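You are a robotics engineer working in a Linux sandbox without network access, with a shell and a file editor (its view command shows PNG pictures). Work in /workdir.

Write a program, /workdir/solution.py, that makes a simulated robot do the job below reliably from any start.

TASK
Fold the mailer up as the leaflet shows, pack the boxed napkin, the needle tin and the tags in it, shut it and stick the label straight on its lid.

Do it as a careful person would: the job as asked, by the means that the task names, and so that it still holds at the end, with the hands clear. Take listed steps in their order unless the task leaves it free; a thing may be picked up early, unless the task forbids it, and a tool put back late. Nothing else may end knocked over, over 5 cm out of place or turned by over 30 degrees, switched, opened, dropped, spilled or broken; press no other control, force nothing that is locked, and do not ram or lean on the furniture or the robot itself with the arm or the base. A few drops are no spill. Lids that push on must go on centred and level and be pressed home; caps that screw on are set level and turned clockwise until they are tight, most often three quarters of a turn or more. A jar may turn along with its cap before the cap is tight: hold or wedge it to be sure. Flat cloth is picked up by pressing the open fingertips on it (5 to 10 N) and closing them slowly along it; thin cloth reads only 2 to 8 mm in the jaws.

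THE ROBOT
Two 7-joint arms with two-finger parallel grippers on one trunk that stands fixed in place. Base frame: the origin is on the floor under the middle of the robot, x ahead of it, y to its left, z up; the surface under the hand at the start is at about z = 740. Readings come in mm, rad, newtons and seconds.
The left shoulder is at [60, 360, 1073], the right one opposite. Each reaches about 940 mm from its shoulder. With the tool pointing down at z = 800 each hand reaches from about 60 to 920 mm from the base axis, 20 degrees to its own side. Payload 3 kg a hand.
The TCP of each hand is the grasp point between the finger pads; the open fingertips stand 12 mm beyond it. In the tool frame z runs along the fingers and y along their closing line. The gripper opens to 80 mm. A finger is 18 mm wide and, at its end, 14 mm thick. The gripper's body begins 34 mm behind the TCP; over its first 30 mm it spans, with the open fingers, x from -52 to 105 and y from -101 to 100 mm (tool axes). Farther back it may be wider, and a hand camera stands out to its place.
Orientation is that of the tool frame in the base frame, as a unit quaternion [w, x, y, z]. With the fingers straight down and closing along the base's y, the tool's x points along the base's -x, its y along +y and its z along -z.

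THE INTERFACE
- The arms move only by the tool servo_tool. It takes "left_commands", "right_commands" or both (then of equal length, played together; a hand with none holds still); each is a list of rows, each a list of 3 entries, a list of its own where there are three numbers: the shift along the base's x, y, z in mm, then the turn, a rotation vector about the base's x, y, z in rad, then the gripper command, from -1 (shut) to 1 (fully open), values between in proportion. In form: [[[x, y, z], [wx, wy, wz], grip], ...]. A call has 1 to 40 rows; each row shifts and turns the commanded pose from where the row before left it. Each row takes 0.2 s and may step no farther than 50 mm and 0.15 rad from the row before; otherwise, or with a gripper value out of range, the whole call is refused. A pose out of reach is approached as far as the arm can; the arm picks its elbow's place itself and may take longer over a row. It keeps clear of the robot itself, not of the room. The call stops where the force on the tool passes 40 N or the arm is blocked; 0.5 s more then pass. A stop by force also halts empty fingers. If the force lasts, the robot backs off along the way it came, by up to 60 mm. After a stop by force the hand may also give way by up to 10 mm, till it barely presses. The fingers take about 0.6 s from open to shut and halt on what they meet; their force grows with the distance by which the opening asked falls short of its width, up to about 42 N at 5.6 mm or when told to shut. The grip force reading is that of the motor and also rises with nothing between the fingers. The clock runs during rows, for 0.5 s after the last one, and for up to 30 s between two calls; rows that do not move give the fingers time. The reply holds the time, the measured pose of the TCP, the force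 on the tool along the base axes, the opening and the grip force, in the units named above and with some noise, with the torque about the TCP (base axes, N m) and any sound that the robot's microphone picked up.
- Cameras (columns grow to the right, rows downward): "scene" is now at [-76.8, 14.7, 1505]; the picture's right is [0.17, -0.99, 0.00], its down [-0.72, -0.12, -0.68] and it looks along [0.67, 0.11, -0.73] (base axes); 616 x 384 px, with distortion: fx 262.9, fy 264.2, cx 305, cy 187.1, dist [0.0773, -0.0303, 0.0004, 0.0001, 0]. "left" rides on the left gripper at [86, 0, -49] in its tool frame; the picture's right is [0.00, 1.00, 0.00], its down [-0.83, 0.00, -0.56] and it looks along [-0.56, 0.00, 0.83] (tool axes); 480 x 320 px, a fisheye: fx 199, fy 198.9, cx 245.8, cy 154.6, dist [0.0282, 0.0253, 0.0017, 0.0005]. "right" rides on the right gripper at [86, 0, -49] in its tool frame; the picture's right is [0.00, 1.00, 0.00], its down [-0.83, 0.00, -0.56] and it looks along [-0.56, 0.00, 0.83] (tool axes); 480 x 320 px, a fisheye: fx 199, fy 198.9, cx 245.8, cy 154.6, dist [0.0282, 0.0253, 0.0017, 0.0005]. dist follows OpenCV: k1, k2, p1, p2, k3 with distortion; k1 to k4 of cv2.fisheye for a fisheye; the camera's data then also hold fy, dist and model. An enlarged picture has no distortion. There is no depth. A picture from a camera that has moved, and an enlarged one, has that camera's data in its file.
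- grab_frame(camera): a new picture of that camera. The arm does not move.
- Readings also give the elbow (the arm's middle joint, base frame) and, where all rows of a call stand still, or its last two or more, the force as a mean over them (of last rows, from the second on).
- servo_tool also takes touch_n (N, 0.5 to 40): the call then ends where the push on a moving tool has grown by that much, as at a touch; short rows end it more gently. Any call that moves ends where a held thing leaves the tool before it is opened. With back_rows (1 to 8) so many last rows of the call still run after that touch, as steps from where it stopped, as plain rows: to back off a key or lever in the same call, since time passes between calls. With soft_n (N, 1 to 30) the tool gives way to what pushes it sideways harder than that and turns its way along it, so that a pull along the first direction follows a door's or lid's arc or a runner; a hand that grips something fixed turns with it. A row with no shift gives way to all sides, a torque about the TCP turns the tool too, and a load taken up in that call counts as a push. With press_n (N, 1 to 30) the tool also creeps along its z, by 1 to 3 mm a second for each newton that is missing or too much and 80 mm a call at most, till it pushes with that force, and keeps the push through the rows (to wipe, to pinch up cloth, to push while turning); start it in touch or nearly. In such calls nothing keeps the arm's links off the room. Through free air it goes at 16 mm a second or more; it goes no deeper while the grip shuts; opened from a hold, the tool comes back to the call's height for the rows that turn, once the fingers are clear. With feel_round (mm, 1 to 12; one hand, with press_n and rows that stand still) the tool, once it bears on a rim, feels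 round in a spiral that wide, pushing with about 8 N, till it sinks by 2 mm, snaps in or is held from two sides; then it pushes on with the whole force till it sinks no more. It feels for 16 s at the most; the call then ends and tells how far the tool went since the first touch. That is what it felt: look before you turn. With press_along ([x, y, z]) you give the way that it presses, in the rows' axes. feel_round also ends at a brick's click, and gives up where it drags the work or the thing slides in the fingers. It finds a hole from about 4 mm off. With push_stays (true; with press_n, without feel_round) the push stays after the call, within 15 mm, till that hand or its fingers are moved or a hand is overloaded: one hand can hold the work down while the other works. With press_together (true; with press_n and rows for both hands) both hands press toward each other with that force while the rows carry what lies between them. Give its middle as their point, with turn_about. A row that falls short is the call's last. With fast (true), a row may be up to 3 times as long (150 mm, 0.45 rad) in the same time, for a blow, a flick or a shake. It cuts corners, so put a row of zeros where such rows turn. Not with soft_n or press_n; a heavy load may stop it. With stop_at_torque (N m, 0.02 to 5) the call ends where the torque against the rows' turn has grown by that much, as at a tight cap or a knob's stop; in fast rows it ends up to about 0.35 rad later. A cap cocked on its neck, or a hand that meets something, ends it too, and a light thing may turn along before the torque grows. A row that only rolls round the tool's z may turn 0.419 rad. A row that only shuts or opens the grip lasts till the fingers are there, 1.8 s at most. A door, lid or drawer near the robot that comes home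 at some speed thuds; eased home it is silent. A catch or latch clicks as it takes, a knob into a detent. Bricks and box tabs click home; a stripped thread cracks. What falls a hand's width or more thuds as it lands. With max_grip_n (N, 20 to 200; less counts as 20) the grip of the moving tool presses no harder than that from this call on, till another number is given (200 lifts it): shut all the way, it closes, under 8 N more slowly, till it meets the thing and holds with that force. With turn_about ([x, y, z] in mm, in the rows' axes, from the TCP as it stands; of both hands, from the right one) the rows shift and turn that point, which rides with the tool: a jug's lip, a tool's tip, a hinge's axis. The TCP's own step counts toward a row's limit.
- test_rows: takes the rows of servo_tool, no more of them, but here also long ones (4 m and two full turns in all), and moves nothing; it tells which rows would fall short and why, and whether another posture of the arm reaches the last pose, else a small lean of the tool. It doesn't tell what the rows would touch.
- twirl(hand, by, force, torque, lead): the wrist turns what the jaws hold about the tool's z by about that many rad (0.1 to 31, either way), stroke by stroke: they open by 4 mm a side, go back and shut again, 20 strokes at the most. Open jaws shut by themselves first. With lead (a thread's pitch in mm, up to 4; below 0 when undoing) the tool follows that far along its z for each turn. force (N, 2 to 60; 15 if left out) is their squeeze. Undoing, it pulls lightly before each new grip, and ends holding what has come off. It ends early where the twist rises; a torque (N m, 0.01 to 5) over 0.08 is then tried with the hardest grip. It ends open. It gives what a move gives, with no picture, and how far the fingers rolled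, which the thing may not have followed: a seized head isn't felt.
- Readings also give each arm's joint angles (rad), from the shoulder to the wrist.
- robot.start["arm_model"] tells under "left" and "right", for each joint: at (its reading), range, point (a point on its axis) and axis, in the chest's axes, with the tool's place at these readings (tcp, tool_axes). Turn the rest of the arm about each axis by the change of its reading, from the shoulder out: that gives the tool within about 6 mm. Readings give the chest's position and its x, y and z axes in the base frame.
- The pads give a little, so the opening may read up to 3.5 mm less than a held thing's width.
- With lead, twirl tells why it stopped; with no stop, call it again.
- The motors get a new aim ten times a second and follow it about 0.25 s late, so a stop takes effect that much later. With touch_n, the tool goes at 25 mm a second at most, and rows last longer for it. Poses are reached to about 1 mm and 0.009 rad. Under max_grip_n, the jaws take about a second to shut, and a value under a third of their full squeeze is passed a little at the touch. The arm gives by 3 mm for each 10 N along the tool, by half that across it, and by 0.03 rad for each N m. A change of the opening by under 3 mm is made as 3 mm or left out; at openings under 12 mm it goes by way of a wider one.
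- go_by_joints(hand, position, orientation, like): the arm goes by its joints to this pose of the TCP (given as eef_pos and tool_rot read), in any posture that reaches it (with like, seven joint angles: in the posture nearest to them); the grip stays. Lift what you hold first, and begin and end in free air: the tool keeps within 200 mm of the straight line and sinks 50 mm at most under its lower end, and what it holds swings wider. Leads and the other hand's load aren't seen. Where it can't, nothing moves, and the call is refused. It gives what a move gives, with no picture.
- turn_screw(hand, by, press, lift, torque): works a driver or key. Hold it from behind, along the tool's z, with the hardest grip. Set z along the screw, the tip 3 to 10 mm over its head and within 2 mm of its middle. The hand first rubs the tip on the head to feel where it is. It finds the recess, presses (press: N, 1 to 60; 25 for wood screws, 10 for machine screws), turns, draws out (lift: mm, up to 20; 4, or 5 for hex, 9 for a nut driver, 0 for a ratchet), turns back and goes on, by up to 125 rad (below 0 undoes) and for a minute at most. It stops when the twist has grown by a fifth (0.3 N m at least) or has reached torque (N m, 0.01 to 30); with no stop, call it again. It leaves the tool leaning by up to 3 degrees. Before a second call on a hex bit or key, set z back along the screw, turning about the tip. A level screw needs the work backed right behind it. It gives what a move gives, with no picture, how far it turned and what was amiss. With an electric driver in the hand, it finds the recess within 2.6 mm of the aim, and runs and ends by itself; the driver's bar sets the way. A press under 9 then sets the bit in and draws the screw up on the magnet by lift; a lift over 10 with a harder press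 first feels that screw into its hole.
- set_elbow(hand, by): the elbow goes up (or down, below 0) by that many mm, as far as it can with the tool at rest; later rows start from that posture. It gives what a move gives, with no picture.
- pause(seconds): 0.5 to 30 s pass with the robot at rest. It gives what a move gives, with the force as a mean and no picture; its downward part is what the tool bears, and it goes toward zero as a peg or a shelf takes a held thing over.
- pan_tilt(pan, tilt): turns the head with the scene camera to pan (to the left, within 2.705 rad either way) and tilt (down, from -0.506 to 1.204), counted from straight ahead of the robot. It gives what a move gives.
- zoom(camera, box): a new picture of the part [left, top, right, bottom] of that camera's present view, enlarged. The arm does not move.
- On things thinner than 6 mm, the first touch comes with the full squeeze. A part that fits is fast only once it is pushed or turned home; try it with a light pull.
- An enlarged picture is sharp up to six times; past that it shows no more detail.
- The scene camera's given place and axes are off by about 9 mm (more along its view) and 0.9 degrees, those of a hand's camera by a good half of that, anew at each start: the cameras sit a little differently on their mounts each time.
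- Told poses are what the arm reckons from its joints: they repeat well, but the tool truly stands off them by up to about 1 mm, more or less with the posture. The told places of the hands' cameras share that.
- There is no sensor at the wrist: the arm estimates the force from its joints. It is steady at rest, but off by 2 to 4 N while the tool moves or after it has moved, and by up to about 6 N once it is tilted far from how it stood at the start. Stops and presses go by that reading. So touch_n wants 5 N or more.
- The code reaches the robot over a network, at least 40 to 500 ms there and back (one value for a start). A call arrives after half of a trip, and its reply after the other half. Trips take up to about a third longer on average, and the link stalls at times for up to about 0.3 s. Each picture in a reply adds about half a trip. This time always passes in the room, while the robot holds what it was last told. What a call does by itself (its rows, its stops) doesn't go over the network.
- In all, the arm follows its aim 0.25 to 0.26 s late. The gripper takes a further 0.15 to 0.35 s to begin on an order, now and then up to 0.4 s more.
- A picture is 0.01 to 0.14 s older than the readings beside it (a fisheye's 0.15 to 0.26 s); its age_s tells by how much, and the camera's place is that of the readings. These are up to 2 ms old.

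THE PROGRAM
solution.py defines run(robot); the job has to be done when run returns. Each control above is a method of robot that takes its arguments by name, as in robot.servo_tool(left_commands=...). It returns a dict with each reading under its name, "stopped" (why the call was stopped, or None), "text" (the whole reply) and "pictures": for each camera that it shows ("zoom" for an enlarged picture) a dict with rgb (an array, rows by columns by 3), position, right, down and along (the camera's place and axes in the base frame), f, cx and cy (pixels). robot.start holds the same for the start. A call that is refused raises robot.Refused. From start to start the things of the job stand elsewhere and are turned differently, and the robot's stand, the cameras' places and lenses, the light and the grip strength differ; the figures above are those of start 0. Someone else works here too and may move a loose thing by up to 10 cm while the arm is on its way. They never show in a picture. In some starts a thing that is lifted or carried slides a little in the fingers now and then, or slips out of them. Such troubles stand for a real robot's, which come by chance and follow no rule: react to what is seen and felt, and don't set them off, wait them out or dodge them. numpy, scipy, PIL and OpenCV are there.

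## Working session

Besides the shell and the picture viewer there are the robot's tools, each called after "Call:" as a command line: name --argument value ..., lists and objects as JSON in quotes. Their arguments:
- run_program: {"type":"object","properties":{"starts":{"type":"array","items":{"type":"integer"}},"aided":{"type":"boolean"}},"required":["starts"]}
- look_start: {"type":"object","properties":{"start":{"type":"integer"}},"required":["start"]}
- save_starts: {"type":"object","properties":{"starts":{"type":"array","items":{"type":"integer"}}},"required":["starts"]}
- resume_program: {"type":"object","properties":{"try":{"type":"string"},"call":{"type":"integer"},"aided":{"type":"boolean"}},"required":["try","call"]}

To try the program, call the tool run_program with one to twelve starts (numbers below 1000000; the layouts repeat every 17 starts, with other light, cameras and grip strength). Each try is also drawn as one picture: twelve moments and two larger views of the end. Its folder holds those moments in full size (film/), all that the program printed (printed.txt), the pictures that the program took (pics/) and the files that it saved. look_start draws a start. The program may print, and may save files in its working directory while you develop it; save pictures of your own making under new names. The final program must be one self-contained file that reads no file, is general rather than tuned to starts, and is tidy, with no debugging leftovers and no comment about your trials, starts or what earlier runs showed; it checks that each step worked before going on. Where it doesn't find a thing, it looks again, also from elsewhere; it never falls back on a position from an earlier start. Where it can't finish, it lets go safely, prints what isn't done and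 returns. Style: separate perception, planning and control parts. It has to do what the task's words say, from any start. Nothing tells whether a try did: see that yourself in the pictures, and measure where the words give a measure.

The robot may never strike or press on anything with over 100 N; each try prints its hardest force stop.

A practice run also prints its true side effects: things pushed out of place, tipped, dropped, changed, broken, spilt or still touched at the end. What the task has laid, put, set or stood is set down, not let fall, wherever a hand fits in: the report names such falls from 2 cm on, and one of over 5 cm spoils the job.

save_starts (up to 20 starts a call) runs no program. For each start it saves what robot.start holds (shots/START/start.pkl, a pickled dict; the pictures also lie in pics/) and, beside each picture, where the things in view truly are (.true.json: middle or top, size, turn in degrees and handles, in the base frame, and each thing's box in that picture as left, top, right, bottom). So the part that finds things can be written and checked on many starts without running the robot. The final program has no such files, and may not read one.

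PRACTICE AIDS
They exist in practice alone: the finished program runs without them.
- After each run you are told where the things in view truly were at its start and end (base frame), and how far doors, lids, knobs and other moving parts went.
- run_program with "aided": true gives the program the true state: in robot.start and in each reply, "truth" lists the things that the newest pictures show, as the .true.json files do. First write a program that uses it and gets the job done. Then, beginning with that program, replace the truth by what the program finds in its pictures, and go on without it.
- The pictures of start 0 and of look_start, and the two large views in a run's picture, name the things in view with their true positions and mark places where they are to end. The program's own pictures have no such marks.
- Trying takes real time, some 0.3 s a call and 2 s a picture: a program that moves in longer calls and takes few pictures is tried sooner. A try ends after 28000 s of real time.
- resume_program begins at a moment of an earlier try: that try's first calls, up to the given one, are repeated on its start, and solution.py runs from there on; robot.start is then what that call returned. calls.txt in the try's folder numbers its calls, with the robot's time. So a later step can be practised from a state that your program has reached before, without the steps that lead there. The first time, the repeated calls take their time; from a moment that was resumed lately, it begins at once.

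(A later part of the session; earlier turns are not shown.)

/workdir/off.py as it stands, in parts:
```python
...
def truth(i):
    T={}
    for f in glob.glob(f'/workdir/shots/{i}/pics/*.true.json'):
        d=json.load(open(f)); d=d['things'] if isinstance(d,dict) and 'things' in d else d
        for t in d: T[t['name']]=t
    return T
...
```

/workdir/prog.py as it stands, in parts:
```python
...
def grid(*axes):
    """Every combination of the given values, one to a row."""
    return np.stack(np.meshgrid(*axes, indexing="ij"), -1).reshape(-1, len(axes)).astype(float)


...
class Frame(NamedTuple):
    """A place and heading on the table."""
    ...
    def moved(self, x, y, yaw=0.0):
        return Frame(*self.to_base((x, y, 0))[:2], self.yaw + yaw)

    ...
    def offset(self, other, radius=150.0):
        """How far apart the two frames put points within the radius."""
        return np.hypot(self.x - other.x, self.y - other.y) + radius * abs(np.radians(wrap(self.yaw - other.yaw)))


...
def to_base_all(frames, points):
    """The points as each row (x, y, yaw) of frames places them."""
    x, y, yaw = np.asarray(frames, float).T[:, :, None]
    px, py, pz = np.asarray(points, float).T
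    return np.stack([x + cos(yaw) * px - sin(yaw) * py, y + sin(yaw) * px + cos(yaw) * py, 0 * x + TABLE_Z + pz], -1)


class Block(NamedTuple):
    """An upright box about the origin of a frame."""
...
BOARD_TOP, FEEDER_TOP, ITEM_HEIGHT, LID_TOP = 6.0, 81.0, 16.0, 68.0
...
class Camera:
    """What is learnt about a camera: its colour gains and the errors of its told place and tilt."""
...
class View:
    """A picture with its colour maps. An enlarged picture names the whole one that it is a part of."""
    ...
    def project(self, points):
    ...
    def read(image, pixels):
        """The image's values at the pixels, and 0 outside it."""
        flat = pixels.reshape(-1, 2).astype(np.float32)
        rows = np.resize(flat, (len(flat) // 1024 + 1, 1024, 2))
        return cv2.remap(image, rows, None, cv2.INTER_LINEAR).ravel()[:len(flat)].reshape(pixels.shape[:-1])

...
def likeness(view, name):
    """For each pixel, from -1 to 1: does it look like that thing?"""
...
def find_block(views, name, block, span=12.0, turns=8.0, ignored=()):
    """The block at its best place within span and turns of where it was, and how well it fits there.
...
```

```bash
cd /workdir && sed -n 1,330p src/p7_job.py
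```

```text
# =============================================================================
# Control: the job
# =============================================================================

TRAVEL_HEIGHT = 175.0
PARKED = {"left": touching((420, 560, 280), tool(-90)), "right": touching((440, -330, 280), tool(-90))}
NEARBY = grid(np.arange(-120, 121, 8), np.arange(-120, 121, 8), np.arange(-30, 31, 5))
FOLD_SPREAD, FOUND, CLEAR = 7.0, 0.3, 0.48


class Eyes:
    """Takes the pictures."""

    def __init__(self, motion):
        self.motion = motion
        pictures = motion.robot.start["pictures"]
        self.cameras = {name: Camera(pictures[name]) for name in ("scene", *HANDS)}
        self.scene = View(self.cameras["scene"], pictures["scene"])

    def views(self, *names):
        self.motion.pause(0.5)
        views = [View(self.cameras[name], self.motion.call("grab_frame", camera=name)["pictures"][name])
                 for name in names]
        if "scene" in names:
            self.scene = views[names.index("scene")]
        return views

    def enlarged(self, point, radius):
        """A new picture of the scene round a point."""
        rows, columns = self.scene.shape
        half = radius * self.scene.scale(point) * np.array([1.3, 0.85])
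        middle = self.scene.project(point)
        box = np.clip([middle - half, middle + half], 0, (columns, rows)).ravel()
        picture = self.motion.call("zoom", camera="scene", box=[int(v) for v in box])["pictures"]["zoom"]
        return View(self.cameras["scene"], picture, self.scene)


class Bench:
    """What is known of the table, and the ways of looking and moving that all the steps share."""

    def __init__(self, robot):
        self.motion = Motion(robot)
        self.eyes = Eyes(self.motion)
        self.mailer, self.folds, self.seen_folds = None, {}, {}
        self.things, self.planner, self.fixed = {}, None, set()
        self.source = None

    # --- travelling ---

    def hover(self, poses, frame=None):
        """Bring hands over their poses and a hand with none out of the way."""
        motion = self.motion
        motion.frame = frame or self.mailer
        motion.rise(HANDS, TRAVEL_HEIGHT)
        over = {hand: pose.raised(max(0, TRAVEL_HEIGHT - lowest(pose))) for hand, pose in poses.items()}
        apart = {hand: motion.frame.axes.T @ (0, -80 * side, 0) for hand, side in SIDES.items()}
        ends = {hand: motion.frame.local(BASE.place(pose)) for hand, pose in PARKED.items()}
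        ends.update({hand: pose.shifted(*apart[hand] * (len(over) - 1)) for hand, pose in over.items()})
        if motion.hands_close():
            motion.go({hand: motion.aim(hand).shifted(*apart[hand]) for hand in HANDS})
        gaps = {hand: np.linalg.norm(ends[hand].position - motion.aim(OTHER[hand]).position) for hand in HANDS}
        for hand in sorted(HANDS, key=gaps.get, reverse=True):
            if np.abs(ends[hand].position - motion.aim(hand).position).max() > 1 or not np.allclose(
                    ends[hand].axes, motion.aim(hand).axes, atol=0.01):
                motion.swing(hand, ends[hand])
        if over:
            motion.go(over)

    def approach(self, poses, gap):
        """Bring hands to a gap above their poses on the mailer, looking twice on the way."""
        for _ in range(3):
            self.hover(poses)
            if self.see(*poses) > 25:
                continue
            self.motion.go({hand: pose.raised(gap + 25) for hand, pose in poses.items()}, step=25)
            if self.see(*poses, known=300) < 12:
                self.motion.go({hand: pose.raised(gap) for hand, pose in poses.items()}, step=12)
                return
        raise Trouble("the mailer does not stay where it was seen")

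    # --- looking ---

    def _overview(self):
        """A view of the table that shows the blank and the order board, and their places in it."""
        self.hover({}, BASE)
        for head in (None, (0.0, 0.85), (0.3, 0.75)):
            if head:
                self.motion.call("pan_tilt", pan=head[0], tilt=head[1])
            scene, = self.eyes.views("scene")
            blank, board = find_blank(scene), find_board(scene)
            if blank and board:
                return scene, blank, board
        raise Trouble("the blank or the order board is not in sight")

    def survey(self):
        """Find the blank, calibrate the cameras on it and map the table."""
        scene, blank, board = self._overview()
        middle = blank.to_base((0, 50, 0))
        views = [self.eyes.enlarged(middle, 300)]
        stations = [("left", spin, middle[:2] + shift, height) for spin, shift, height in (
            (-170, (-20, 120), 250), (-90, (-90, 0), 200), (-10, (-40, -70), 230))]
        stations += [("right", spin, np.minimum(middle[:2] + shift, (600, 150)), height) for spin, shift, height in (
            (0, (-30, -180), 240), (-90, (-110, -110), 200))]
        stations.append(("right", -150, np.minimum(board.frame.origin[:2] + (0, 110), (640, 50)), 260))
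        for hand, spin, place, height in stations:
            self.hover({hand: touching((*place, height), tool(spin), 80)}, BASE)
            views += self.eyes.views(hand)
        rough = fit_mailer(views[1:4], blank, {}, reaches=(60, 40, 25))
        seen = fit_mailer(views, rough.frame, {}, calibrate=self.eyes.cameras.values(),
                          reaches=(55, 25, 14, 8, 5, 3, 3))
        board = find_board(scene)
        if seen.support < 500 or seen.misfit > 0.05 or board is None:
            raise Trouble("the views of the blank do not agree")
        self.mailer = seen.frame
        self.planner = Planner(self.motion.arms, Room(scene, [scene, *views], seen.frame, board), self.things)
        label = Block(board.frame.moved(0, 50), LABEL_WIDTH, LABEL_LENGTH, FEEDER_TOP, FEEDER_TOP)
        self.things.update({"board": board, "label": label, "feeder": feeder_under(label)})
        close = [self.eyes.enlarged(board.frame.origin, 230), views[-1]]
        for name, size in ITEMS.items():
            anywhere = Block(board.frame.moved(0, -80), *size, BOARD_TOP, BOARD_TOP + ITEM_HEIGHT)
            self.things[name] = find_block(close, name, anywhere, span=150, turns=90)[0]

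    def _loose(self):
        return {name: FOLD_SPREAD for name, angle in self.folds.items() if angle and name not in self.fixed}

    def see(self, *hands, known=0):
        """Look at the mailer, with more cameras and a wider search if need be. Gives how far off it was.

        Unless it has moved, its earlier place counts like so many known points of its outline.
        """
        views = self.eyes.views(*hands)
        seen = fit_mailer(views, self.mailer, self.folds, self._loose())
        if not seen.trusted or seen.support < 200 and seen.frame.offset(self.mailer) > 12:
            views = views + [self.eyes.enlarged(self.mailer.to_base((0, 40, 30)), 330)]
            seen = fit_mailer(views, self.mailer, self.folds, self._loose())
        if not seen.trusted:
            seen = fit_mailer(views, search_mailer(views, self.folds, self.mailer + NEARBY), self.folds, self._loose())
        if not seen.trusted:
            seen = fit_mailer(views[-1:], seen.frame, self.folds, self._loose())
            if not seen.trusted or seen.support < 70:
                raise Trouble("the mailer does not look as it should")
        offset = seen.frame.offset(self.mailer)
        self.mailer = self.motion.frame = seen.frame.toward(self.mailer, (offset < 12) * known / (known + seen.support))
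        self.seen_folds = seen.folds
        return offset

    def look_out(self, point, spin=-90.0, height=250.0):
        """The right hand's view of a spot from above."""
        shoulder = self.motion.arms["right"].shoulder[:2]
        way = point[:2] - (rz(spin) @ (0, 60, 0))[:2] - shoulder
        place = shoulder + unit(way) * np.clip(np.linalg.norm(way), 380, 690)
        self.hover({"right": touching((place[0], max(place[1], -430), height), tool(spin), 80)}, BASE)
        return self.eyes.views("right")

    def _spot(self, views, name, span):
        """Note where a thing shows outside the mailer: at its old place, or clearly better somewhere else."""
        ignored = panels(self.mailer, self.folds, 10)
        near = find_block(views, name, self.things[name], ignored=ignored)
        block = find_block(views, name, self.things[name], span, 90 if name in ITEMS else 45, ignored)[0]
        far = find_block(views, name, resting(block, self.things["board"]) if name in ITEMS else block, ignored=ignored)
        if far[1] > max(CLEAR, near[1] + 0.15) or near[1] > FOUND:
            self.things[name] = (far if far[1] > max(CLEAR, near[1] + 0.15) else near)[0]
            return True
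        return False

    def search(self, name):
        """Look for a thing, from more than one side if need be, and with it for the items round it."""
        for spin, span in ((-90, 130), (-150, 130), (-30, 320)):
            views = self.look_out(self.things[name].frame.origin, spin)
            if self._spot(views, name, span):
                for other in ITEMS.keys() & self.things.keys() - {name}:
                    self._spot(views, other, 110)
                return True
        return False

    def find_label(self):
        if not self.search("label"):
            raise Trouble("the label cannot be found")
        label = self.things["label"]
        self.things["feeder"] = feeder_under(label)
        self.things["board"] = self.things["board"]._replace(frame=label.frame.moved(0, -50))

    def still_there(self, name, refine=True):
        """Look at a thing with the right hand, and note its exact place if it has not moved."""
        thing = self.things[name]
        block, score = find_block(self.eyes.views("right"), name, thing)
        along, across, _ = np.abs(thing.frame.to_local(block.frame.origin)) - 3 * refine
        if score > FOUND and refine:
            self.things[name], self.motion.frame = block, block.frame
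        return score > FOUND and along < 4 + thing.length / 15 and across < 11

    def likeliest(self, views, stages):
        """Which of the stages, each a set of folds, fits the views best."""
        return int(np.argmax([agreement(views, self.mailer, {**self.folds, **stage}) for stage in stages]))

    def confirm(self, *parts):
        """Check that each part of the card looks most like the first of its stages, the folded one."""
        self.motion.rise(HANDS, TRAVEL_HEIGHT)
        views = self.eyes.views(*HANDS)
        for part in parts:
            if self.likeliest(views, part):
                raise Trouble(f"the {next(iter(part[0]))} is not folded")

    def reassess(self, *parts):
        """After a mishap, find the mailer again, and the stages that its parts are at."""
        self.hover({})
        views = [self.eyes.enlarged(self.mailer.to_base((0, 40, 30)), 330)]
        self.hover({"left": touching((-90, 30, 260), tool(-90))})
        views += self.eyes.views("left")
        for _ in range(2):
            self.mailer = search_mailer(views, self.folds, self.mailer + NEARBY)
            self.mailer = fit_mailer(views, self.mailer, self.folds).frame
            for part in parts:
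                self.folds.update(part[self.likeliest(views, part)])

    # --- touching and sliding ---

    def touch_table(self, poses):
        """Ease fingertips from above onto the table. Gives each hand's height at which they just clear it."""
        motion = self.motion
        motion.go({hand: pose.raised(3) for hand, pose in poses.items()}, step=4)
        motion.go({hand: pose.raised(-2.2) for hand, pose in poses.items()}, step=1.5)

        def heights():
            return {hand: motion.where(hand, (0, 0, 0))[2] - pose.position[2] for hand, pose in poses.items()}

        floors = {hand: np.clip(height, -0.8, 2.5) for hand, height in heights().items()}
        motion.go({hand: [pose.raised(floors[hand] + gap) for gap in (1.5, 1)] for hand, pose in poses.items()},
                  step=1.5)
        return {hand: 2 * floors[hand] + 1.7 - height for hand, height in heights().items()}

    def bear_down(self, hand, pose, against=(0, 0, 0), force=20.0):
        """Press from just above a pose, braced in a direction. The arm's give has to be offset toward its shoulder."""
        motion = self.motion
        shoulder = unit(motion.frame.to_local(motion.arms[hand].shoulder) * (1, 1, 0))
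        down = np.array([0, 0, -1.0]) + 0.33 * shoulder + 0.28 * np.array(against)
        motion.go({hand: pose.raised(3)}, step=4)
        idle = motion.force(hand)[2]
        motion.go({hand: [pose, pose.shifted(*6 * down)]}, step=1.5)
        more = np.clip((force - (motion.force(hand)[2] - idle)) / 2.6, 0, 7)
        if more > 1:
            motion.go({hand: pose.shifted(*(6 + more) * down)}, step=1.5)

    def pinch(self, hand):
        self.motion.grip(hand, 0)
        if self.motion.width(hand) < 0.8:
            raise Trouble("the fingers missed the card")

    def let_go(self, hand, width=40.0):
        self.motion.grip(hand, width)
        self.motion.go({hand: self.motion.aim(hand).drawn_back(45)}, step=20)

    def withdraw(self):
        """Let go of the card and lift the hands clear. A thing that is being carried stays in the hand."""
        motion = self.motion
        motion.go({hand: motion.aim(hand).shifted(*motion.lag(hand)) for hand in HANDS}, step=3, slack=np.inf)
        for hand in HANDS:
            if lowest(motion.aim(hand)) < 140 and not (hand == "right" and self.source):
                width = motion.width(hand)
                squeezing = motion.aim(hand).width < width - 0.8
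                self.let_go(hand, max(width + 16 * squeezing, 28 * (width > 0.8)))
        lift = TRAVEL_HEIGHT - min(lowest(motion.aim(hand)) for hand in HANDS)
        if lift > 2 and motion.hands_close():
            motion.go({hand: motion.aim(hand).raised(lift) for hand in HANDS}, step=12)
        motion.rise(HANDS, TRAVEL_HEIGHT, step=12)

    def pick(self):
        """Note where the right hand has taken a thing."""
        self.source = self.motion.aims["right"], self.motion.joints("right")

    def put_back(self):
        """Set what the right hand carries down where it was taken."""
        motion, (pose, joints) = self.motion, self.source
        motion.frame, self.source = BASE, None
        motion.swing("right", BASE.local(pose).raised(150), joints)
        motion.go({"right": BASE.local(pose).raised(2)}, step=8)
        self.let_go("right", motion.width("right") + 14)

    def slide(self, hands, goal, step=15.0):
        """Move the mailer with the hands that have it."""
        motion, start = self.motion, self.mailer
        way = [start.toward(goal, share) for share in np.linspace(0, 1, 8)[1:]]
        motion.go({hand: [start.local(frame.place(motion.aim(hand))) for frame in way] for hand in hands},
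                  step=step, turn_step=0.06, pinching=hands[0] if len(hands) == 1 else None)
        self.mailer = motion.frame = goal

    def take_hold(self, hand, pose):
        self.approach({hand: pose}, 45)
        self.motion.go({hand: pose}, step=15)
        self.pinch(hand)

    def bring(self, task):
        """Slide the mailer to where the task is best done."""
        goal = self.planner.placement(task, self.folds, self.mailer)
        if goal is self.mailer:
            return
        if handles(self.folds):
            hand, pose = self.planner.carrier(self.mailer, goal, handles(self.folds))
            self.take_hold(hand, pose)
            self.slide([hand], goal)
            self.let_go(hand, pose.width)
        else:
            poses = self.planner.cage(self.mailer, goal)
            self.approach(poses, 10)
            heights = self.touch_table(poses)
            self.motion.go({hand: pose.raised(heights[hand] + 0.4) for hand, pose in poses.items()}, step=1)
            self.slide(HANDS, goal, step=8)
            self.motion.rise(HANDS, TRAVEL_HEIGHT)
            self.see(*HANDS)
            if self.mailer.offset(goal) > 25:
                raise Trouble("the blank did not follow the hands")


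class Folding:
    """Folds the blank into an open box."""

    WORK = Frame(500, 210, -90)

    def __init__(self, bench):
        self.bench, self.motion, self.folds = bench, bench.motion, bench.folds
        self.done = set()

    def _feel_edge(self, hand, flap):
        """Set the fingertips on the table and against a flat flap's edge. Gives their height and the flap as felt."""
        motion = self.motion
        height = self.bench.touch_table({hand: flap.at_edge(0, -8, 0)})[hand]
        motion.go({hand: flap.at_edge(0, -3.5, height)}, step=1.5)
        for push in (3, 5, 7, 9):
```

```bash
cd /workdir && sed -n 330,600p src/p7_job.py
```

```text
        for push in (3, 5, 7, 9):
            motion.go({hand: flap.at_edge(0, push, height)}, step=1)
            lag = motion.lag(hand) @ flap.outward
            if lag > 2.5:
                break
        return height, flap.shifted(np.clip(push - lag - 0.3, -4, 6))

    def _lift(self, crease):
        """Raise a flat flap by friction on its edge, in two strokes, and get the fingers behind it."""
        motion, hand = self.motion, crease.hand
        for push in (5.3, 6.5, 7.5):
            height, flap = self._feel_edge(hand, crease.flap)
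            for top in (28, 50):
                motion.go({hand: flap.at_edge(0, push, height)}, step=1)
                motion.go({hand: flap.stroke(top, push, height)}, step=8)
                motion.go({hand: [flap.off_edge(angle) for angle in np.linspace(top, 6, 4)]}, step=15)
                if top < 50:
                    motion.go({hand: [flap.at_edge(0, -8, height), flap.at_edge(0, -3.5, height)]}, step=2)
            motion.go({hand: crease._replace(flap=flap).sweep()}, step=8)
            if self.bench.likeliest(self.bench.eyes.views(hand), stages(crease.panel, 0, 75)):
                return
            motion.go({hand: [flap.off_edge(angle) for angle in (75, 55, 35, 15)] + [flap.at_edge(0, -9, 10)]}, step=12)
            self.bench.see(*HANDS)
        raise Trouble(f"the {crease.panel} would not lift")

    def _fold_over(self, crease):
        self._lift(crease)
        self.motion.go({crease.hand: crease.over()}, step=8)
        self.folds[crease.panel] = crease.rest

    def _begin(self, crease, task):
        self.bench.bring(task)
        self.bench.approach(crease.ready(), 10)
        self.bench.bear_down(OTHER[crease.hand], crease.hold, crease.flap.outward)
        self._fold_over(crease)

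    def _single(self, panel, task, seconds):
        crease = CREASES[panel]
        self._begin(crease, task)
        self.motion.pause(seconds)
        self.motion.go({crease.hand: crease.release()}, step=10)

    def left_inner_wall(self):
        self._single("left inner", crease_task(self.WORK, "left inner", "right inner"), 5)

    def right_inner_wall(self):
        self._single("right inner", crease_task(self.WORK, "left inner", "right inner"), 5)

    def wings(self):
        motion, right, left = self.motion, CREASES["right wing"], CREASES["left wing"]
        self._begin(right, crease_task(self.WORK, "right wing", "left wing"))
        motion.go({"right": right.pressed(5, 8)}, step=2)
        self.folds["right wing"] = 175
        motion.go({"left": [motion.aim("left").raised(15), left.flap.at_edge(0, -8, 60), left.flap.at_edge(0, -9, 12)]})
        self.bench.see("left", known=150)
        self._fold_over(left)
        motion.pause(12)
        motion.go({"left": left.release(), "right": right.release()}, step=10)
        self.folds["right wing"] = right.rest

    def tuck_flap(self):
        self._single("tuck", crease_task(Frame(490, 210, -35), "tuck"), 8)

    def _take_wing(self):
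        """The left hand pinches its wing. Gives the angles that the back wall, the lid and the hand are at."""
        bench, motion = self.bench, self.motion
        start = self.folds.get("back", 0), self.folds.get("lid", 0), 0
        motion.rise(["left"], 120)
        motion.swing("left", on_wing(*start, -72, 125))
        motion.go({"left": on_wing(*start, -72, 85, 50)})
        bench.see("left", known=150)
        start = bench.seen_folds.get("back", 0), bench.seen_folds.get("lid", 0), 0
        motion.go({"left": on_wing(*start, -72, 32, 50)}, step=20)
        motion.go({"left": on_wing(*start, -74, 22, 50)}, step=1)
        bench.pinch("left")
        return start

    def _pin_front(self):
        self.motion.go({"right": CREASES["front"].pressed(4, 6).shifted(y=-4)}, step=2)
        self.folds["front"] = 154

    def front_and_back(self):
        """The right hand folds the front wall and pins it while the left one folds back wall and lid into a Z."""
        motion, front = self.motion, CREASES["front"]
        if self.folds.get("front", 0) < 60:
            self._begin(front, back_task())
            self._pin_front()
            start = self._take_wing()
        else:
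            self.bench.bring(back_task())
            self.bench.approach({"right": front.flap.on_face(55, 48, front.leans[0])}, 0)
            start = self._take_wing()
            motion.go({"right": front.over()}, step=8)
            self._pin_front()
        motion.go({"left": wing_path(start, *Z_CREASING, Z_HALF)}, step=4, turn_step=0.05, pinching="left")
        motion.go({"right": front.release()}, step=6)
        motion.go({"right": [FRONT_STOP.pose(-14, 11, 30), FRONT_STOP.pose(-2.5, 11, 30)]}, step=3)
        motion.go({"left": wing_path(Z_HALF, *Z_FOLDING)}, step=4, turn_step=0.05, slack=20, pinching="left")
        folded = on_wing(*Z_FOLDING[-1])
        for further in (6, 11, 15, 19):
            if motion.force("left")[1] < 18:
                motion.go({"left": folded.shifted(y=-further)}, step=1.5, slack=25)
        motion.pause(12)
        motion.go({"left": folded}, step=3, slack=25)
        motion.go({"left": wing_path(*Z_RETURN)}, step=6, turn_step=0.05)
        self.bench.let_go("left")
        motion.go({"right": FRONT_STOP.pose(-20, 12, 30)})
        self.folds.update({"front": 90, "back": 85, "lid": -88, "left wing": 90})
        self.folds.update({f"{hand} {end} ear": -20 for hand in HANDS for end in ("front", "back")})

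    def _ears(self, hand):
        """One hand folds both ears of its side while the other holds the far inner wall."""
        bench, motion, holder = self.bench, self.motion, OTHER[hand]
        ears = [ear for ear in (Ear(hand, "back"), Ear(hand, "front"))
                if ear.panel not in self.done or self.folds[ear.panel] < 0]
        if not ears:
            return
        goal = bench.planner.placement(ears_task(hand), self.folds, bench.mailer)
        bench.take_hold(holder, on_inner_wall(holder, width=50))
        bench.slide([holder], goal)
        motion.go({holder: [on_inner_wall(holder, lean) for lean in (6, 12)]}, step=3, turn_step=0.07)
        motion.swing(hand, ears[0].ready().raised(120))
        motion.go({hand: ears[0].ready().raised(100)})
        bench.see(hand)
        for ear in ears:
            if self.folds[ear.wall] > 86:
                motion.go({hand: ear.leaning_out()}, step=10)
            motion.go({hand: ear.ready().raised(110)})
            motion.go({hand: ear.ready()}, step=20)
            motion.go({hand: ear.close_in()}, step=5)
            motion.go({hand: ear.quarter()}, turn_step=0.1)
            motion.go({hand: ear.over()}, step=4, slack=8)
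            motion.pause(6)
            motion.go({hand: ear.release()}, step=10)
            motion.rise([hand], 150)
            self.folds.update({ear.panel: 92, ear.wall: ear.wall_rest})
            self.done.add(ear.panel)
        motion.go({holder: on_inner_wall(holder)}, step=3, turn_step=0.07)
        bench.let_go(holder)

    def right_ears(self):
        self._ears("right")

    def left_ears(self):
        self._ears("left")

    def _draw_back_wall(self, hand, back, lid):
        """Draw the back wall upright by a wing, so that its ears lie under the wall tops."""
        motion = self.motion
        grip = wing_grip(hand, back, lid)
        motion.go({hand: [grip.raised(75), grip]}, step=20)
        self.bench.pinch(hand)
        upright = motion.aim(hand).shifted(y=-65 * cos(back), z=2)
        motion.go({hand: [upright.shifted(y=-3), upright.shifted(y=2)]}, step=2)

    def _raise_wall(self, hand, side):
        """Crease the outer wall by its inner wall, and let it spring back half way."""
        motion = self.motion
        motion.go({hand: [side.lift(0, 0, 50).raised(110), side.lift(0, 0, 50)]}, step=20)
        self.bench.pinch(hand)
        motion.go({hand: side.raising()[:4]}, step=5, turn_step=0.07, slack=9, pinching=hand)
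        motion.go({hand: side.raising()[4:]}, step=5, turn_step=0.07, pinching=hand)
        self.folds.update({hand + " outer": 48, hand + " inner": 15})
        motion.pause(8)
        motion.go({hand: [side.lift(72, -15), side.lift(54, 0)]}, step=5, turn_step=0.06)
        motion.go({hand: [side.lift(54, 0, width) for width in (20, 40, 40, 40)] + [side.lift(54, 0, 40, 85)]}, step=15)

    def _roll_in(self, hand, side):
        """Bring the inner wall down over the ears, with a finger on either side of the double wall."""
        motion = self.motion
        if self.folds[hand + " outer"] > 80:
            motion.go({hand: [side.straddling()[0].raised(60), *side.straddling()]}, step=6)
        elif self.folds[hand + " inner"] > 40:
            motion.go({hand: side.regaining()}, step=6)
        else:
            motion.go({hand: side.behind()}, step=20)
            motion.go({hand: side.rolling()}, step=6)
            motion.go({hand: side.straddling()}, step=4)
        self.folds.update({hand + " outer": 51, hand + " top": 40, hand + " inner": 62})
        motion.go({hand: side.squeezing()})

    def _press_tab(self, hand, side):
        """Squeeze the inner wall flat on the ears, rocking its tab over the slot, and press it down with the palm."""
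        motion = self.motion
        for lean in (-2, -5, -1, -6):
            motion.go({hand: side.palm(75, lean, 0)}, step=1, turn_step=0.02)
            motion.grip(hand, 4)
            if motion.width(hand) < 11.5:
                break
        motion.grip(hand, 8)
        for height in (70, 67, 64, 61, 58, 56, 54, 52):
            if np.linalg.norm(motion.force(hand)) < 31:
                motion.go({hand: side.palm(height, -3, 8)}, step=1, slack=22)
        motion.pause(3)
        motion.go({hand: side.palm(70, -2, 8)}, step=2)

    def _change_hold(self, hand, side):
        """The other hand goes over from the front wall to the back one."""
        motion, holder = self.motion, OTHER[hand]
        self.bench.let_go(holder)
        motion.go({holder: [motion.aim(holder).shifted(x=-40 * side.side, z=60),
                            touching((-135 * side.side, 60, 160), tool(), 50)]}, step=25)
        motion.grip(hand, 15)
        self._draw_back_wall(holder, 80, -88)

    def _lock(self, hand, side):
        """Press the tab till it clicks.

        The wall's top catches on an end wall that leans in, and on the ear of one that leans far out.
        So before each press the other hand eases its end wall along y, or changes its hold.
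        """
        motion, holder, clicks = self.motion, OTHER[hand], self.motion.clicks
        for ease in (-2.5, -2.5, 3.5) if "back" in self.bench.fixed else (-2.5, None, 3.5, -5):
            if ease:
                motion.go({holder: motion.aim(holder).shifted(y=ease)}, step=1)
            else:
                self._change_hold(hand, side)
            self._press_tab(hand, side)
            if motion.clicks > clicks:
                return

    def _side(self, hand):
        """One hand locks its wall while the other holds the front wall."""
        bench, motion, side, holder = self.bench, self.motion, Side(hand), OTHER[hand]
        clicks, stood = motion.clicks, self.folds.get(hand + " outer", 0) > 80
        bench.bring(side_task(hand))
        bench.approach({hand: side.lift(0, 0, 50).raised(60), holder: side.front_hold(80, 50).drawn_back(60)}, 0)
        motion.go({holder: side.front_hold(80, 50)}, step=20)
        motion.go({holder: [side.front_hold(*way) for way in ((83, 30), (86, 20), (88, 10), (91, 0))]}, step=2)
        bench.pinch(holder)
        motion.go({holder: side.front_hold().raised(-3)}, step=2)
        self.folds["front"] = 90
        if self.folds["back"] < 80:
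            self._draw_back_wall(hand, bench.seen_folds["back"], bench.seen_folds["lid"])
            motion.go({hand: motion.aim(hand).shifted(y=4)}, step=2)
            bench.let_go(hand)
            motion.rise([hand], 140)
            self.folds["back"] = 84
        if self.folds.get(hand + " outer", 0) < 25:
            self._raise_wall(hand, side)
        self._roll_in(hand, side)
        self._lock(hand, side)
        motion.go({hand: [side.palm(72, 0, 26)] * 3 + [side.palm(150, 0, 26).shifted(x=3 * side.side)]}, step=15)
        bench.let_go(holder)
        if motion.clicks == clicks and not stood:
            raise Trouble("the tab has not clicked")
        bench.confirm(stages(hand + " outer", 89.5, 51))
        locked = ["front", "back", *(f"{hand} {part}" for part in ("outer", "top", "inner", "front ear", "back ear"))]
        self.folds.update(dict.fromkeys(locked, 89.5))
        bench.fixed.update(locked)

    def left_side(self):
        self._side("left")

    def right_side(self):
        self._side("right")
```

```bash
cd /workdir && cat src/p8_rest.py; cat x2.py
```

```text
class Packing:
    """Stacks the items in the open box."""

    def __init__(self, bench):
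        self.bench, self.motion = bench, bench.motion
        self.grip, self.pose, self.carried = None, None, set()

    def place_box(self):
        self.bench.find_label()
        self.bench.bring(box_task(self.bench.planner.label_grip()))

    def _descend(self, name, pose, settled):
        """Bring the right hand down to a pose at an item, unless that has moved since it was seen."""
        bench, motion = self.bench, self.motion
        bench.hover({"right": pose}, bench.things[name].frame)
        if settled or bench.still_there(name):
            motion.go({"right": pose.raised(28)}, step=25)
            if settled or bench.still_there(name, refine=False):
                motion.go({"right": [pose.raised(24), pose]}, step=8)
                return True
        return False

    def _shift(self, name, shift):
        bench, motion = self.bench, self.motion
        if shift.gripped:
            item = resting(bench.things[name]._replace(frame=shift.goal), bench.things["board"])
            sink = bench.things[name].bottom - item.bottom
            motion.grip("right", 0)
            motion.go({"right": [pose.opened(0).raised(4 + max(-sink, 0)) for pose in (shift.start, shift.end)]},
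                      step=12)
            motion.go({"right": shift.end.opened(0).raised(1 - sink)}, step=3)
            motion.grip("right", motion.width("right") + 14)
        else:
            motion.go({"right": shift.end}, step=6)
            motion.go({"right": shift.end.shifted(*6 * unit(shift.start.position - shift.end.position))})
        bench.things[name] = bench.things[name]._replace(frame=shift.goal)

    def _holding(self):
        return abs(self.motion.width("right") - self.grip.span) < 6

    def _check_hold(self, name):
        if not self._holding():
            raise Trouble(f"the {name} is not in the fingers")

    def _take(self, name):
        """Grip an item, after moving it to a better spot if need be. Three like sightings outweigh the close looks."""
        bench, places = self.bench, []
        for _ in range(8):
            if not bench.search(name):
                raise Trouble(f"the {name} cannot be found")
            places.append(bench.things[name].frame)
            settled = len(places) > 2 and all(place.offset(places[-1], 30) < 8 for place in places[-3:])
            picker = Picker(bench.planner, name, bench.mailer)
            grip, cost = picker.grip()
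            shift = picker.shift() if cost > 0.8 else None
            if shift and shift.cost < cost:
                if self._descend(name, shift.start, settled):
                    self._shift(name, shift)
            elif self._descend(name, grip.around(), settled):
                self.motion.grip("right", 0)
                self.grip, self.pose = grip, grip.in_box(list(ITEMS).index(name), picker.turned(grip))
                self._check_hold(name)
                bench.pick()
                self.carried.add(name)
                return
        raise Trouble(f"the {name} cannot be got at")

    def _centred(self, name):
        """The pose that sets a long item down in the middle of the box, by how it shows in the fingers."""
        bottom = self.motion.where("right")[2] - self.grip.DEPTH
        expected = Block(self.bench.mailer, *ITEMS[name], bottom, bottom + ITEM_HEIGHT)
        block, score = find_block(self.bench.eyes.views("right"), name, expected, span=25, turns=15)
        if score < FOUND or block.frame.offset(expected.frame, 60) < 6:
            return self.pose
        return block.frame.local(expected.frame.place(self.pose))

    def _set_in(self, name):
        bench, motion, long = self.bench, self.motion, self.grip.item.length > 80
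        motion.rise(["right"], TRAVEL_HEIGHT)
        self._check_hold(name)
        bench.approach({"right": self.pose}, 80 - lowest(self.pose))
        self._check_hold(name)
        pose = self._centred(name) if long else self.pose
        motion.go({"right": [pose.raised(54), pose.raised(10)]}, step=10)
        motion.go({"right": pose}, step=3)
        self._check_hold(name)
        motion.grip("right", self.grip.span + (4.5 if long else 8))
        bench.source = None
        if long:
            motion.grip("right", self.grip.span - 12)

    def _in_box(self, name):
        """Does the item show at its place on the stack?"""
        bench = self.bench
        bench.hover({"right": touching((0, 0, TRAVEL_HEIGHT), self.pose.axes)})
        bottom = Mailer.CARD + list(ITEMS).index(name) * ITEM_HEIGHT
        expected = Block(bench.mailer, *ITEMS[name], bottom, bottom + ITEM_HEIGHT)
        return find_block(bench.eyes.views("right"), name, expected, span=18, turns=25)[1] > FOUND

    def _stow(self, name):
        """An item that was let go or lost on the way is packed if it shows in the box, or nowhere outside it."""
        bench = self.bench
        if bench.source and not self._holding():
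            bench.source = None
        if bench.source or name not in self.carried or not self._in_box(name) and bench.search(name):
            if not bench.source:
                self._take(name)
            try:
                self._set_in(name)
            finally:
                below = Frame(*self.motion.measured("right").position[:2], 0.0)
                bench.things[name] = bench.things[name]._replace(frame=below)
            if not self._in_box(name):
                raise Trouble(f"the {name} does not show in the box")
        del bench.things[name]

    def napkin(self):
        self._stow("boxed napkin")

    def needle_tin(self):
        self._stow("needle tin")

    def tags(self):
        self._stow("tags")


class Finishing:
    """Shuts the box and labels it."""

    def __init__(self, bench):
        self.bench, self.motion, self.grip = bench, bench.motion, None
        self.wing_push, self.wings_catch = 4.0, True

    def _tip_wings(self):
        """Both hands at once tip the wings a little inward, or one may land on its wall."""
        lid = self.bench.folds["lid"]
        self.bench.approach({hand: beside_wing(hand, lid, 22) for hand in HANDS}, 0)
        self.motion.go({hand: [beside_wing(hand, lid, gap) for gap in (*[-self.wing_push] * 5, 12)] for hand in HANDS},
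                       step=2.5)
        self.wings_catch = False

    def set_wings(self):
        self.bench.bring(wings_task())
        self._tip_wings()

    def lid(self):
        """Fold the lid over once, to tire its crease, and then steer the tuck flap in behind the front wall."""
        bench, motion = self.bench, self.motion
        if bench.folds["lid"] < -60:
            bench.bring(box_task(bench.planner.label_grip()))
        if self.wings_catch and bench.folds["lid"] < 60:
            self._tip_wings()
        bench.approach({"left": LID_LIFTING[0], "right": WALL_HOLD}, 10)
        bench.bear_down("right", WALL_HOLD)
        motion.go({"left": LID_LIFTING}, step=4)
        motion.go({"left": LID_FOLDING}, step=9)
        held_up = motion.lag("left")[2] > 4.5
        motion.go({"left": LID_RETURN}, step=12)
        if held_up:
            self.wing_push, self.wings_catch = self.wing_push + 4, True
            raise Trouble("the lid does not go down")
        motion.go({"left": LID_TUCKING}, step=3)
        motion.go({"left": [on_lid(112), on_lid(72)]}, step=3)
        motion.go({"left": on_lid(63)}, step=1)
        motion.pause(3)
        motion.go({"left": on_lid(83)}, step=2)
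        motion.rise(["left"], 110, step=10)
        bench.folds.update({"lid": 90, "left wing": 90, "right wing": 90})
        bench.reassess(LID_STAGES)
        if bench.folds["lid"] < 90:
            raise Trouble("the lid has not stayed shut")
        bench.folds["tuck"] = 90
        bench.fixed.update(("lid", "tuck", "left wing", "right wing"))

    def _swing(self, poses):
        """Take the right hand to the first pose, in a posture from which it can reach them all."""
        posture, _ = self.bench.planner.posture("right", [self.motion.frame.place(pose) for pose in poses])
        if posture is None:
            raise Trouble("the arm cannot hold the label that way")
        self.motion.swing("right", poses[0], posture)

    def _take_label(self):
        bench, motion = self.bench, self.motion
        bench.find_label()
        grip, label = bench.planner.label_grip(), bench.things["label"].frame
        bench.hover({"right": touching((0, 0, TRAVEL_HEIGHT), tool(-90 - label.yaw), 36)}, label)
        if not bench.still_there("label"):
            raise Trouble("the label has moved")
        motion.rise(["right"], 220)
        self._swing(grip.taking())
        motion.go({"right": grip.taking()[:2]}, step=20)
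        motion.go({"right": grip.taking()[2]}, step=5)
        motion.go({"right": [grip.at_feeder(0, 6, width) for width in (30, 24, 18, 12, 6, 0, 0, 0, 0)]})
        bench.pick()
        self.grip = grip
        motion.go({"right": grip.at_feeder(4, 25)}, step=3)
        motion.go({"right": [grip.at_feeder(10, 50), grip.at_feeder(10, 70)]}, step=5)
        motion.go({"right": grip.taking()[3]}, step=15)

    def _line_up(self):
        """Hold the label over its place, and see with the left hand how it sits in the fingers."""
        bench, motion = self.bench, self.motion
        motion.frame = bench.mailer
        motion.rise(["right"], 160)
        self._swing(self.grip.laying())
        motion.go({"right": self.grip.held(20)}, step=15)
        motion.swing("left", self.grip.watch())
        for _ in range(3):
            offset = bench.see(*HANDS)
            motion.go({"right": self.grip.held(20), "left": self.grip.watch()}, step=10)
            if offset < 8:
                break
        middle, axes = self.grip.held_plane(20)
        view = bench.eyes.views("left")[0].onto(bench.mailer.to_base(middle), bench.mailer.axes @ axes)
        label, score = find_block([view], "label", Block(BASE, LABEL_WIDTH, LABEL_LENGTH, 0, 0), span=15, turns=25)
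        if score < FOUND:
            bench.source = None
            raise Trouble("the label is not in the fingers")
        if abs(label.frame.yaw) > 1.5 or np.hypot(*label.frame[:2]) > 4:
            self.grip = self.grip.slipped(label.frame)

    def lay_label(self):
        bench, motion = self.bench, self.motion
        if not bench.source:
            self._take_label()
        self._line_up()
        grip = self.grip
        motion.swing("left", grip.waiting())
        motion.go({"right": [grip.held(20), *grip.landing()]}, step=3)
        motion.go({"left": grip.pin(8)}, step=15)
        motion.go({"left": grip.pin(-4)}, step=1.5)
        motion.go({"right": [grip.loosed(width) for width in (6, 12, 12, 12)]})
        bench.source = None
        motion.go({"right": grip.loosed(12, 33)}, step=2)
        motion.go({"left": [grip.pin(10), grip.waiting()]}, step=10)
        motion.go({"right": grip.loosed(12, 55).raised(90)}, step=10)

    def _see_label(self):
        """Where the label lies on the lid."""
        expected = Block(self.bench.mailer.moved(*LABEL_PLACE[:2]), LABEL_WIDTH, LABEL_LENGTH, LID_TOP - 2, LID_TOP - 2)
        label, score = find_block(self.bench.eyes.views("left"), "label", expected, span=30, turns=30)
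        if score < FOUND:
            raise Trouble("the label does not show on the lid")
        return label.frame

    def press_label(self):
        bench, motion = self.bench, self.motion
        bench.approach({"left": touching(LABEL_PLACE + (0, 28, 0), tool(), 0.0)}, 35)
        motion.frame = self._see_label()
        motion.go({"left": dabs()[0]}, step=10)
        motion.go({"left": dabs()}, step=2)
        motion.rise(["left"], 130)
        if abs(self._see_label().yaw - bench.mailer.yaw) > 5:
            print("The label is not straight.")
from prog import *
import glob,json,time,PIL.Image as Im,re
import prog
from off import truth
res=[]
for d in sorted(glob.glob('runs/*_start*')):
    n=int(d.split('start')[1]); 
    f=sorted(glob.glob(d+'/pics/00[1-9]_scene.json'))
    if not f or int(d[5:8])<85 or open(d+'/log.txt').readline().startswith('state'): continue
    def load(f):
        p=json.load(open(f)); p['rgb']=np.array(Im.open(f[:-5]+'.png').convert('RGB')); return p
    T=truth(n%17); b=next((T[k] for k in ('order board','label','label feeder') if k in T),None)
    p0=load(d+'/pics/000_scene.json'); p=load(f[0]); v=View(Camera(p0),p); t=time.time(); B=find_board(v); bl=find_blank(v)
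    bf=Frame(*b['centre'][:2],b['yaw']).moved(0,{'order board':0,'label':-50,'label feeder':-96}[b['name']]) if b else B.frame
    print(d[5:],None if B is None else (np.round(bf.to_local(B.frame.origin)[:2]).tolist(),round(wrap(B.frame.yaw-bf.yaw))),bl is not None,'%.1f'%(time.time()-t),end=' | ')
```

```bash
cd /workdir && cat > x3.py <<'E'
from prog import *
import glob,json,PIL.Image as Im,sys
from off import truth
def load(f):
    p=json.load(open(f)); p['rgb']=np.array(Im.open(f[:-5]+'.png').convert('RGB')); return p
def cands(view):
    patches = [(likeness(view, name), sign, points) for name, sign, points in (
        ("feeder", 1, grid((-44, 44), (52, 95, 140), [FEEDER_TOP])),
        ("feeder", 1, grid((-20, 20), (108, 140), [FEEDER_TOP])),
        ("label", 1, grid((-12, 12), (28, 50, 72), [FEEDER_TOP])),
        ("board", 1, grid((-80, 0, 80), (-145, -90), [BOARD_TOP])),
        ("board", -1, grid((-115, 115), (-170, -100), [0])))]
    def pattern(frames):
        return sum(sign * view.read(image, view.project(to_base_all(frames, points))).mean(1) for image, sign, points in patches)
    o=[]
    for yaw in range(-180, 180, 30):
        frames = grid(np.arange(380, 900, 12), np.arange(-500, 100, 12), (yaw - 10, yaw, yaw + 10))
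        pt=pattern(frames)
        board = Block(Frame(*frames[pt.argmax()]), 190.0, 320.0, 0.0, BOARD_TOP)
        b2, outline = find_block([view], "board", board, span=24, turns=12)
        inside = pattern(b2.frame + grid((-10, -5, 0, 5, 10), (-10, -5, 0, 5, 10), [0])).max()
        o.append((pt.max(),inside,outline,board.frame,b2.frame))
    return o
if __name__=='__main__':
  for d in sorted(glob.glob('runs/109_start*')):
    n=int(d.split('start')[1])
    f=sorted(glob.glob(d+'/pics/00[1-9]_scene.json'))
    T=truth(n%17); b=next((T[k] for k in ('order board','label','label feeder') if k in T),None)
    bf=Frame(*b['centre'][:2],b['yaw']).moved(0,{'order board':0,'label':-50,'label feeder':-96}[b['name']])
    p0=load(d+'/pics/000_scene.json'); v=View(Camera(p0),load(f[0]))
    o=sorted(cands(v),key=lambda c:-(c[1]+4*c[2]))[:3]
    print(n,' | '.join('c%.1f in%.1f out%.2f d%.0f'%(c[0],c[1],c[2],c[4].offset(bf)) for c in o))
E
python3 x3.py
```

```text
39 c4.1 in4.4 out0.57 d5 | c2.2 in4.4 out0.57 d5 | c2.6 in2.6 out0.15 d58
40 c4.1 in3.9 out0.59 d19 | c1.6 in2.3 out0.21 d40 | c2.5 in2.5 out0.15 d361
41 c2.6 in2.3 out0.39 d25 | c2.2 in2.5 out0.24 d55 | c1.3 in1.6 out0.16 d51
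42 c3.2 in3.2 out0.43 d36 | c1.7 in2.7 out0.26 d39 | c0.4 in0.3 out0.60 d487
43 c3.1 in3.1 out0.67 d32 | c2.2 in3.0 out0.46 d31 | c1.3 in2.0 out0.13 d92
44 c4.5 in4.8 out0.63 d24 | c2.7 in3.7 out0.23 d55 | c2.4 in3.1 out0.12 d144
45 c2.9 in2.6 out0.41 d15 | c3.3 in2.0 out0.19 d508 | c2.5 in1.5 out0.25 d536
46 c3.6 in4.8 out0.48 d34 | c4.2 in4.7 out0.48 d32 | c2.2 in3.9 out0.28 d46
47 c3.8 in4.0 out0.73 d34 | c2.4 in4.0 out0.73 d34 | c3.2 in2.8 out0.43 d562
48 c3.1 in2.9 out0.48 d16 | c2.3 in2.9 out0.46 d21 | c2.1 in2.0 out0.11 d47
49 c2.5 in3.2 out0.59 d21 | c3.1 in3.2 out0.59 d21 | c1.7 in1.2 out0.33 d329
50 c3.7 in4.0 out0.77 d22 | c2.1 in3.2 out0.21 d51 | c2.0 in1.8 out0.42 d562
```

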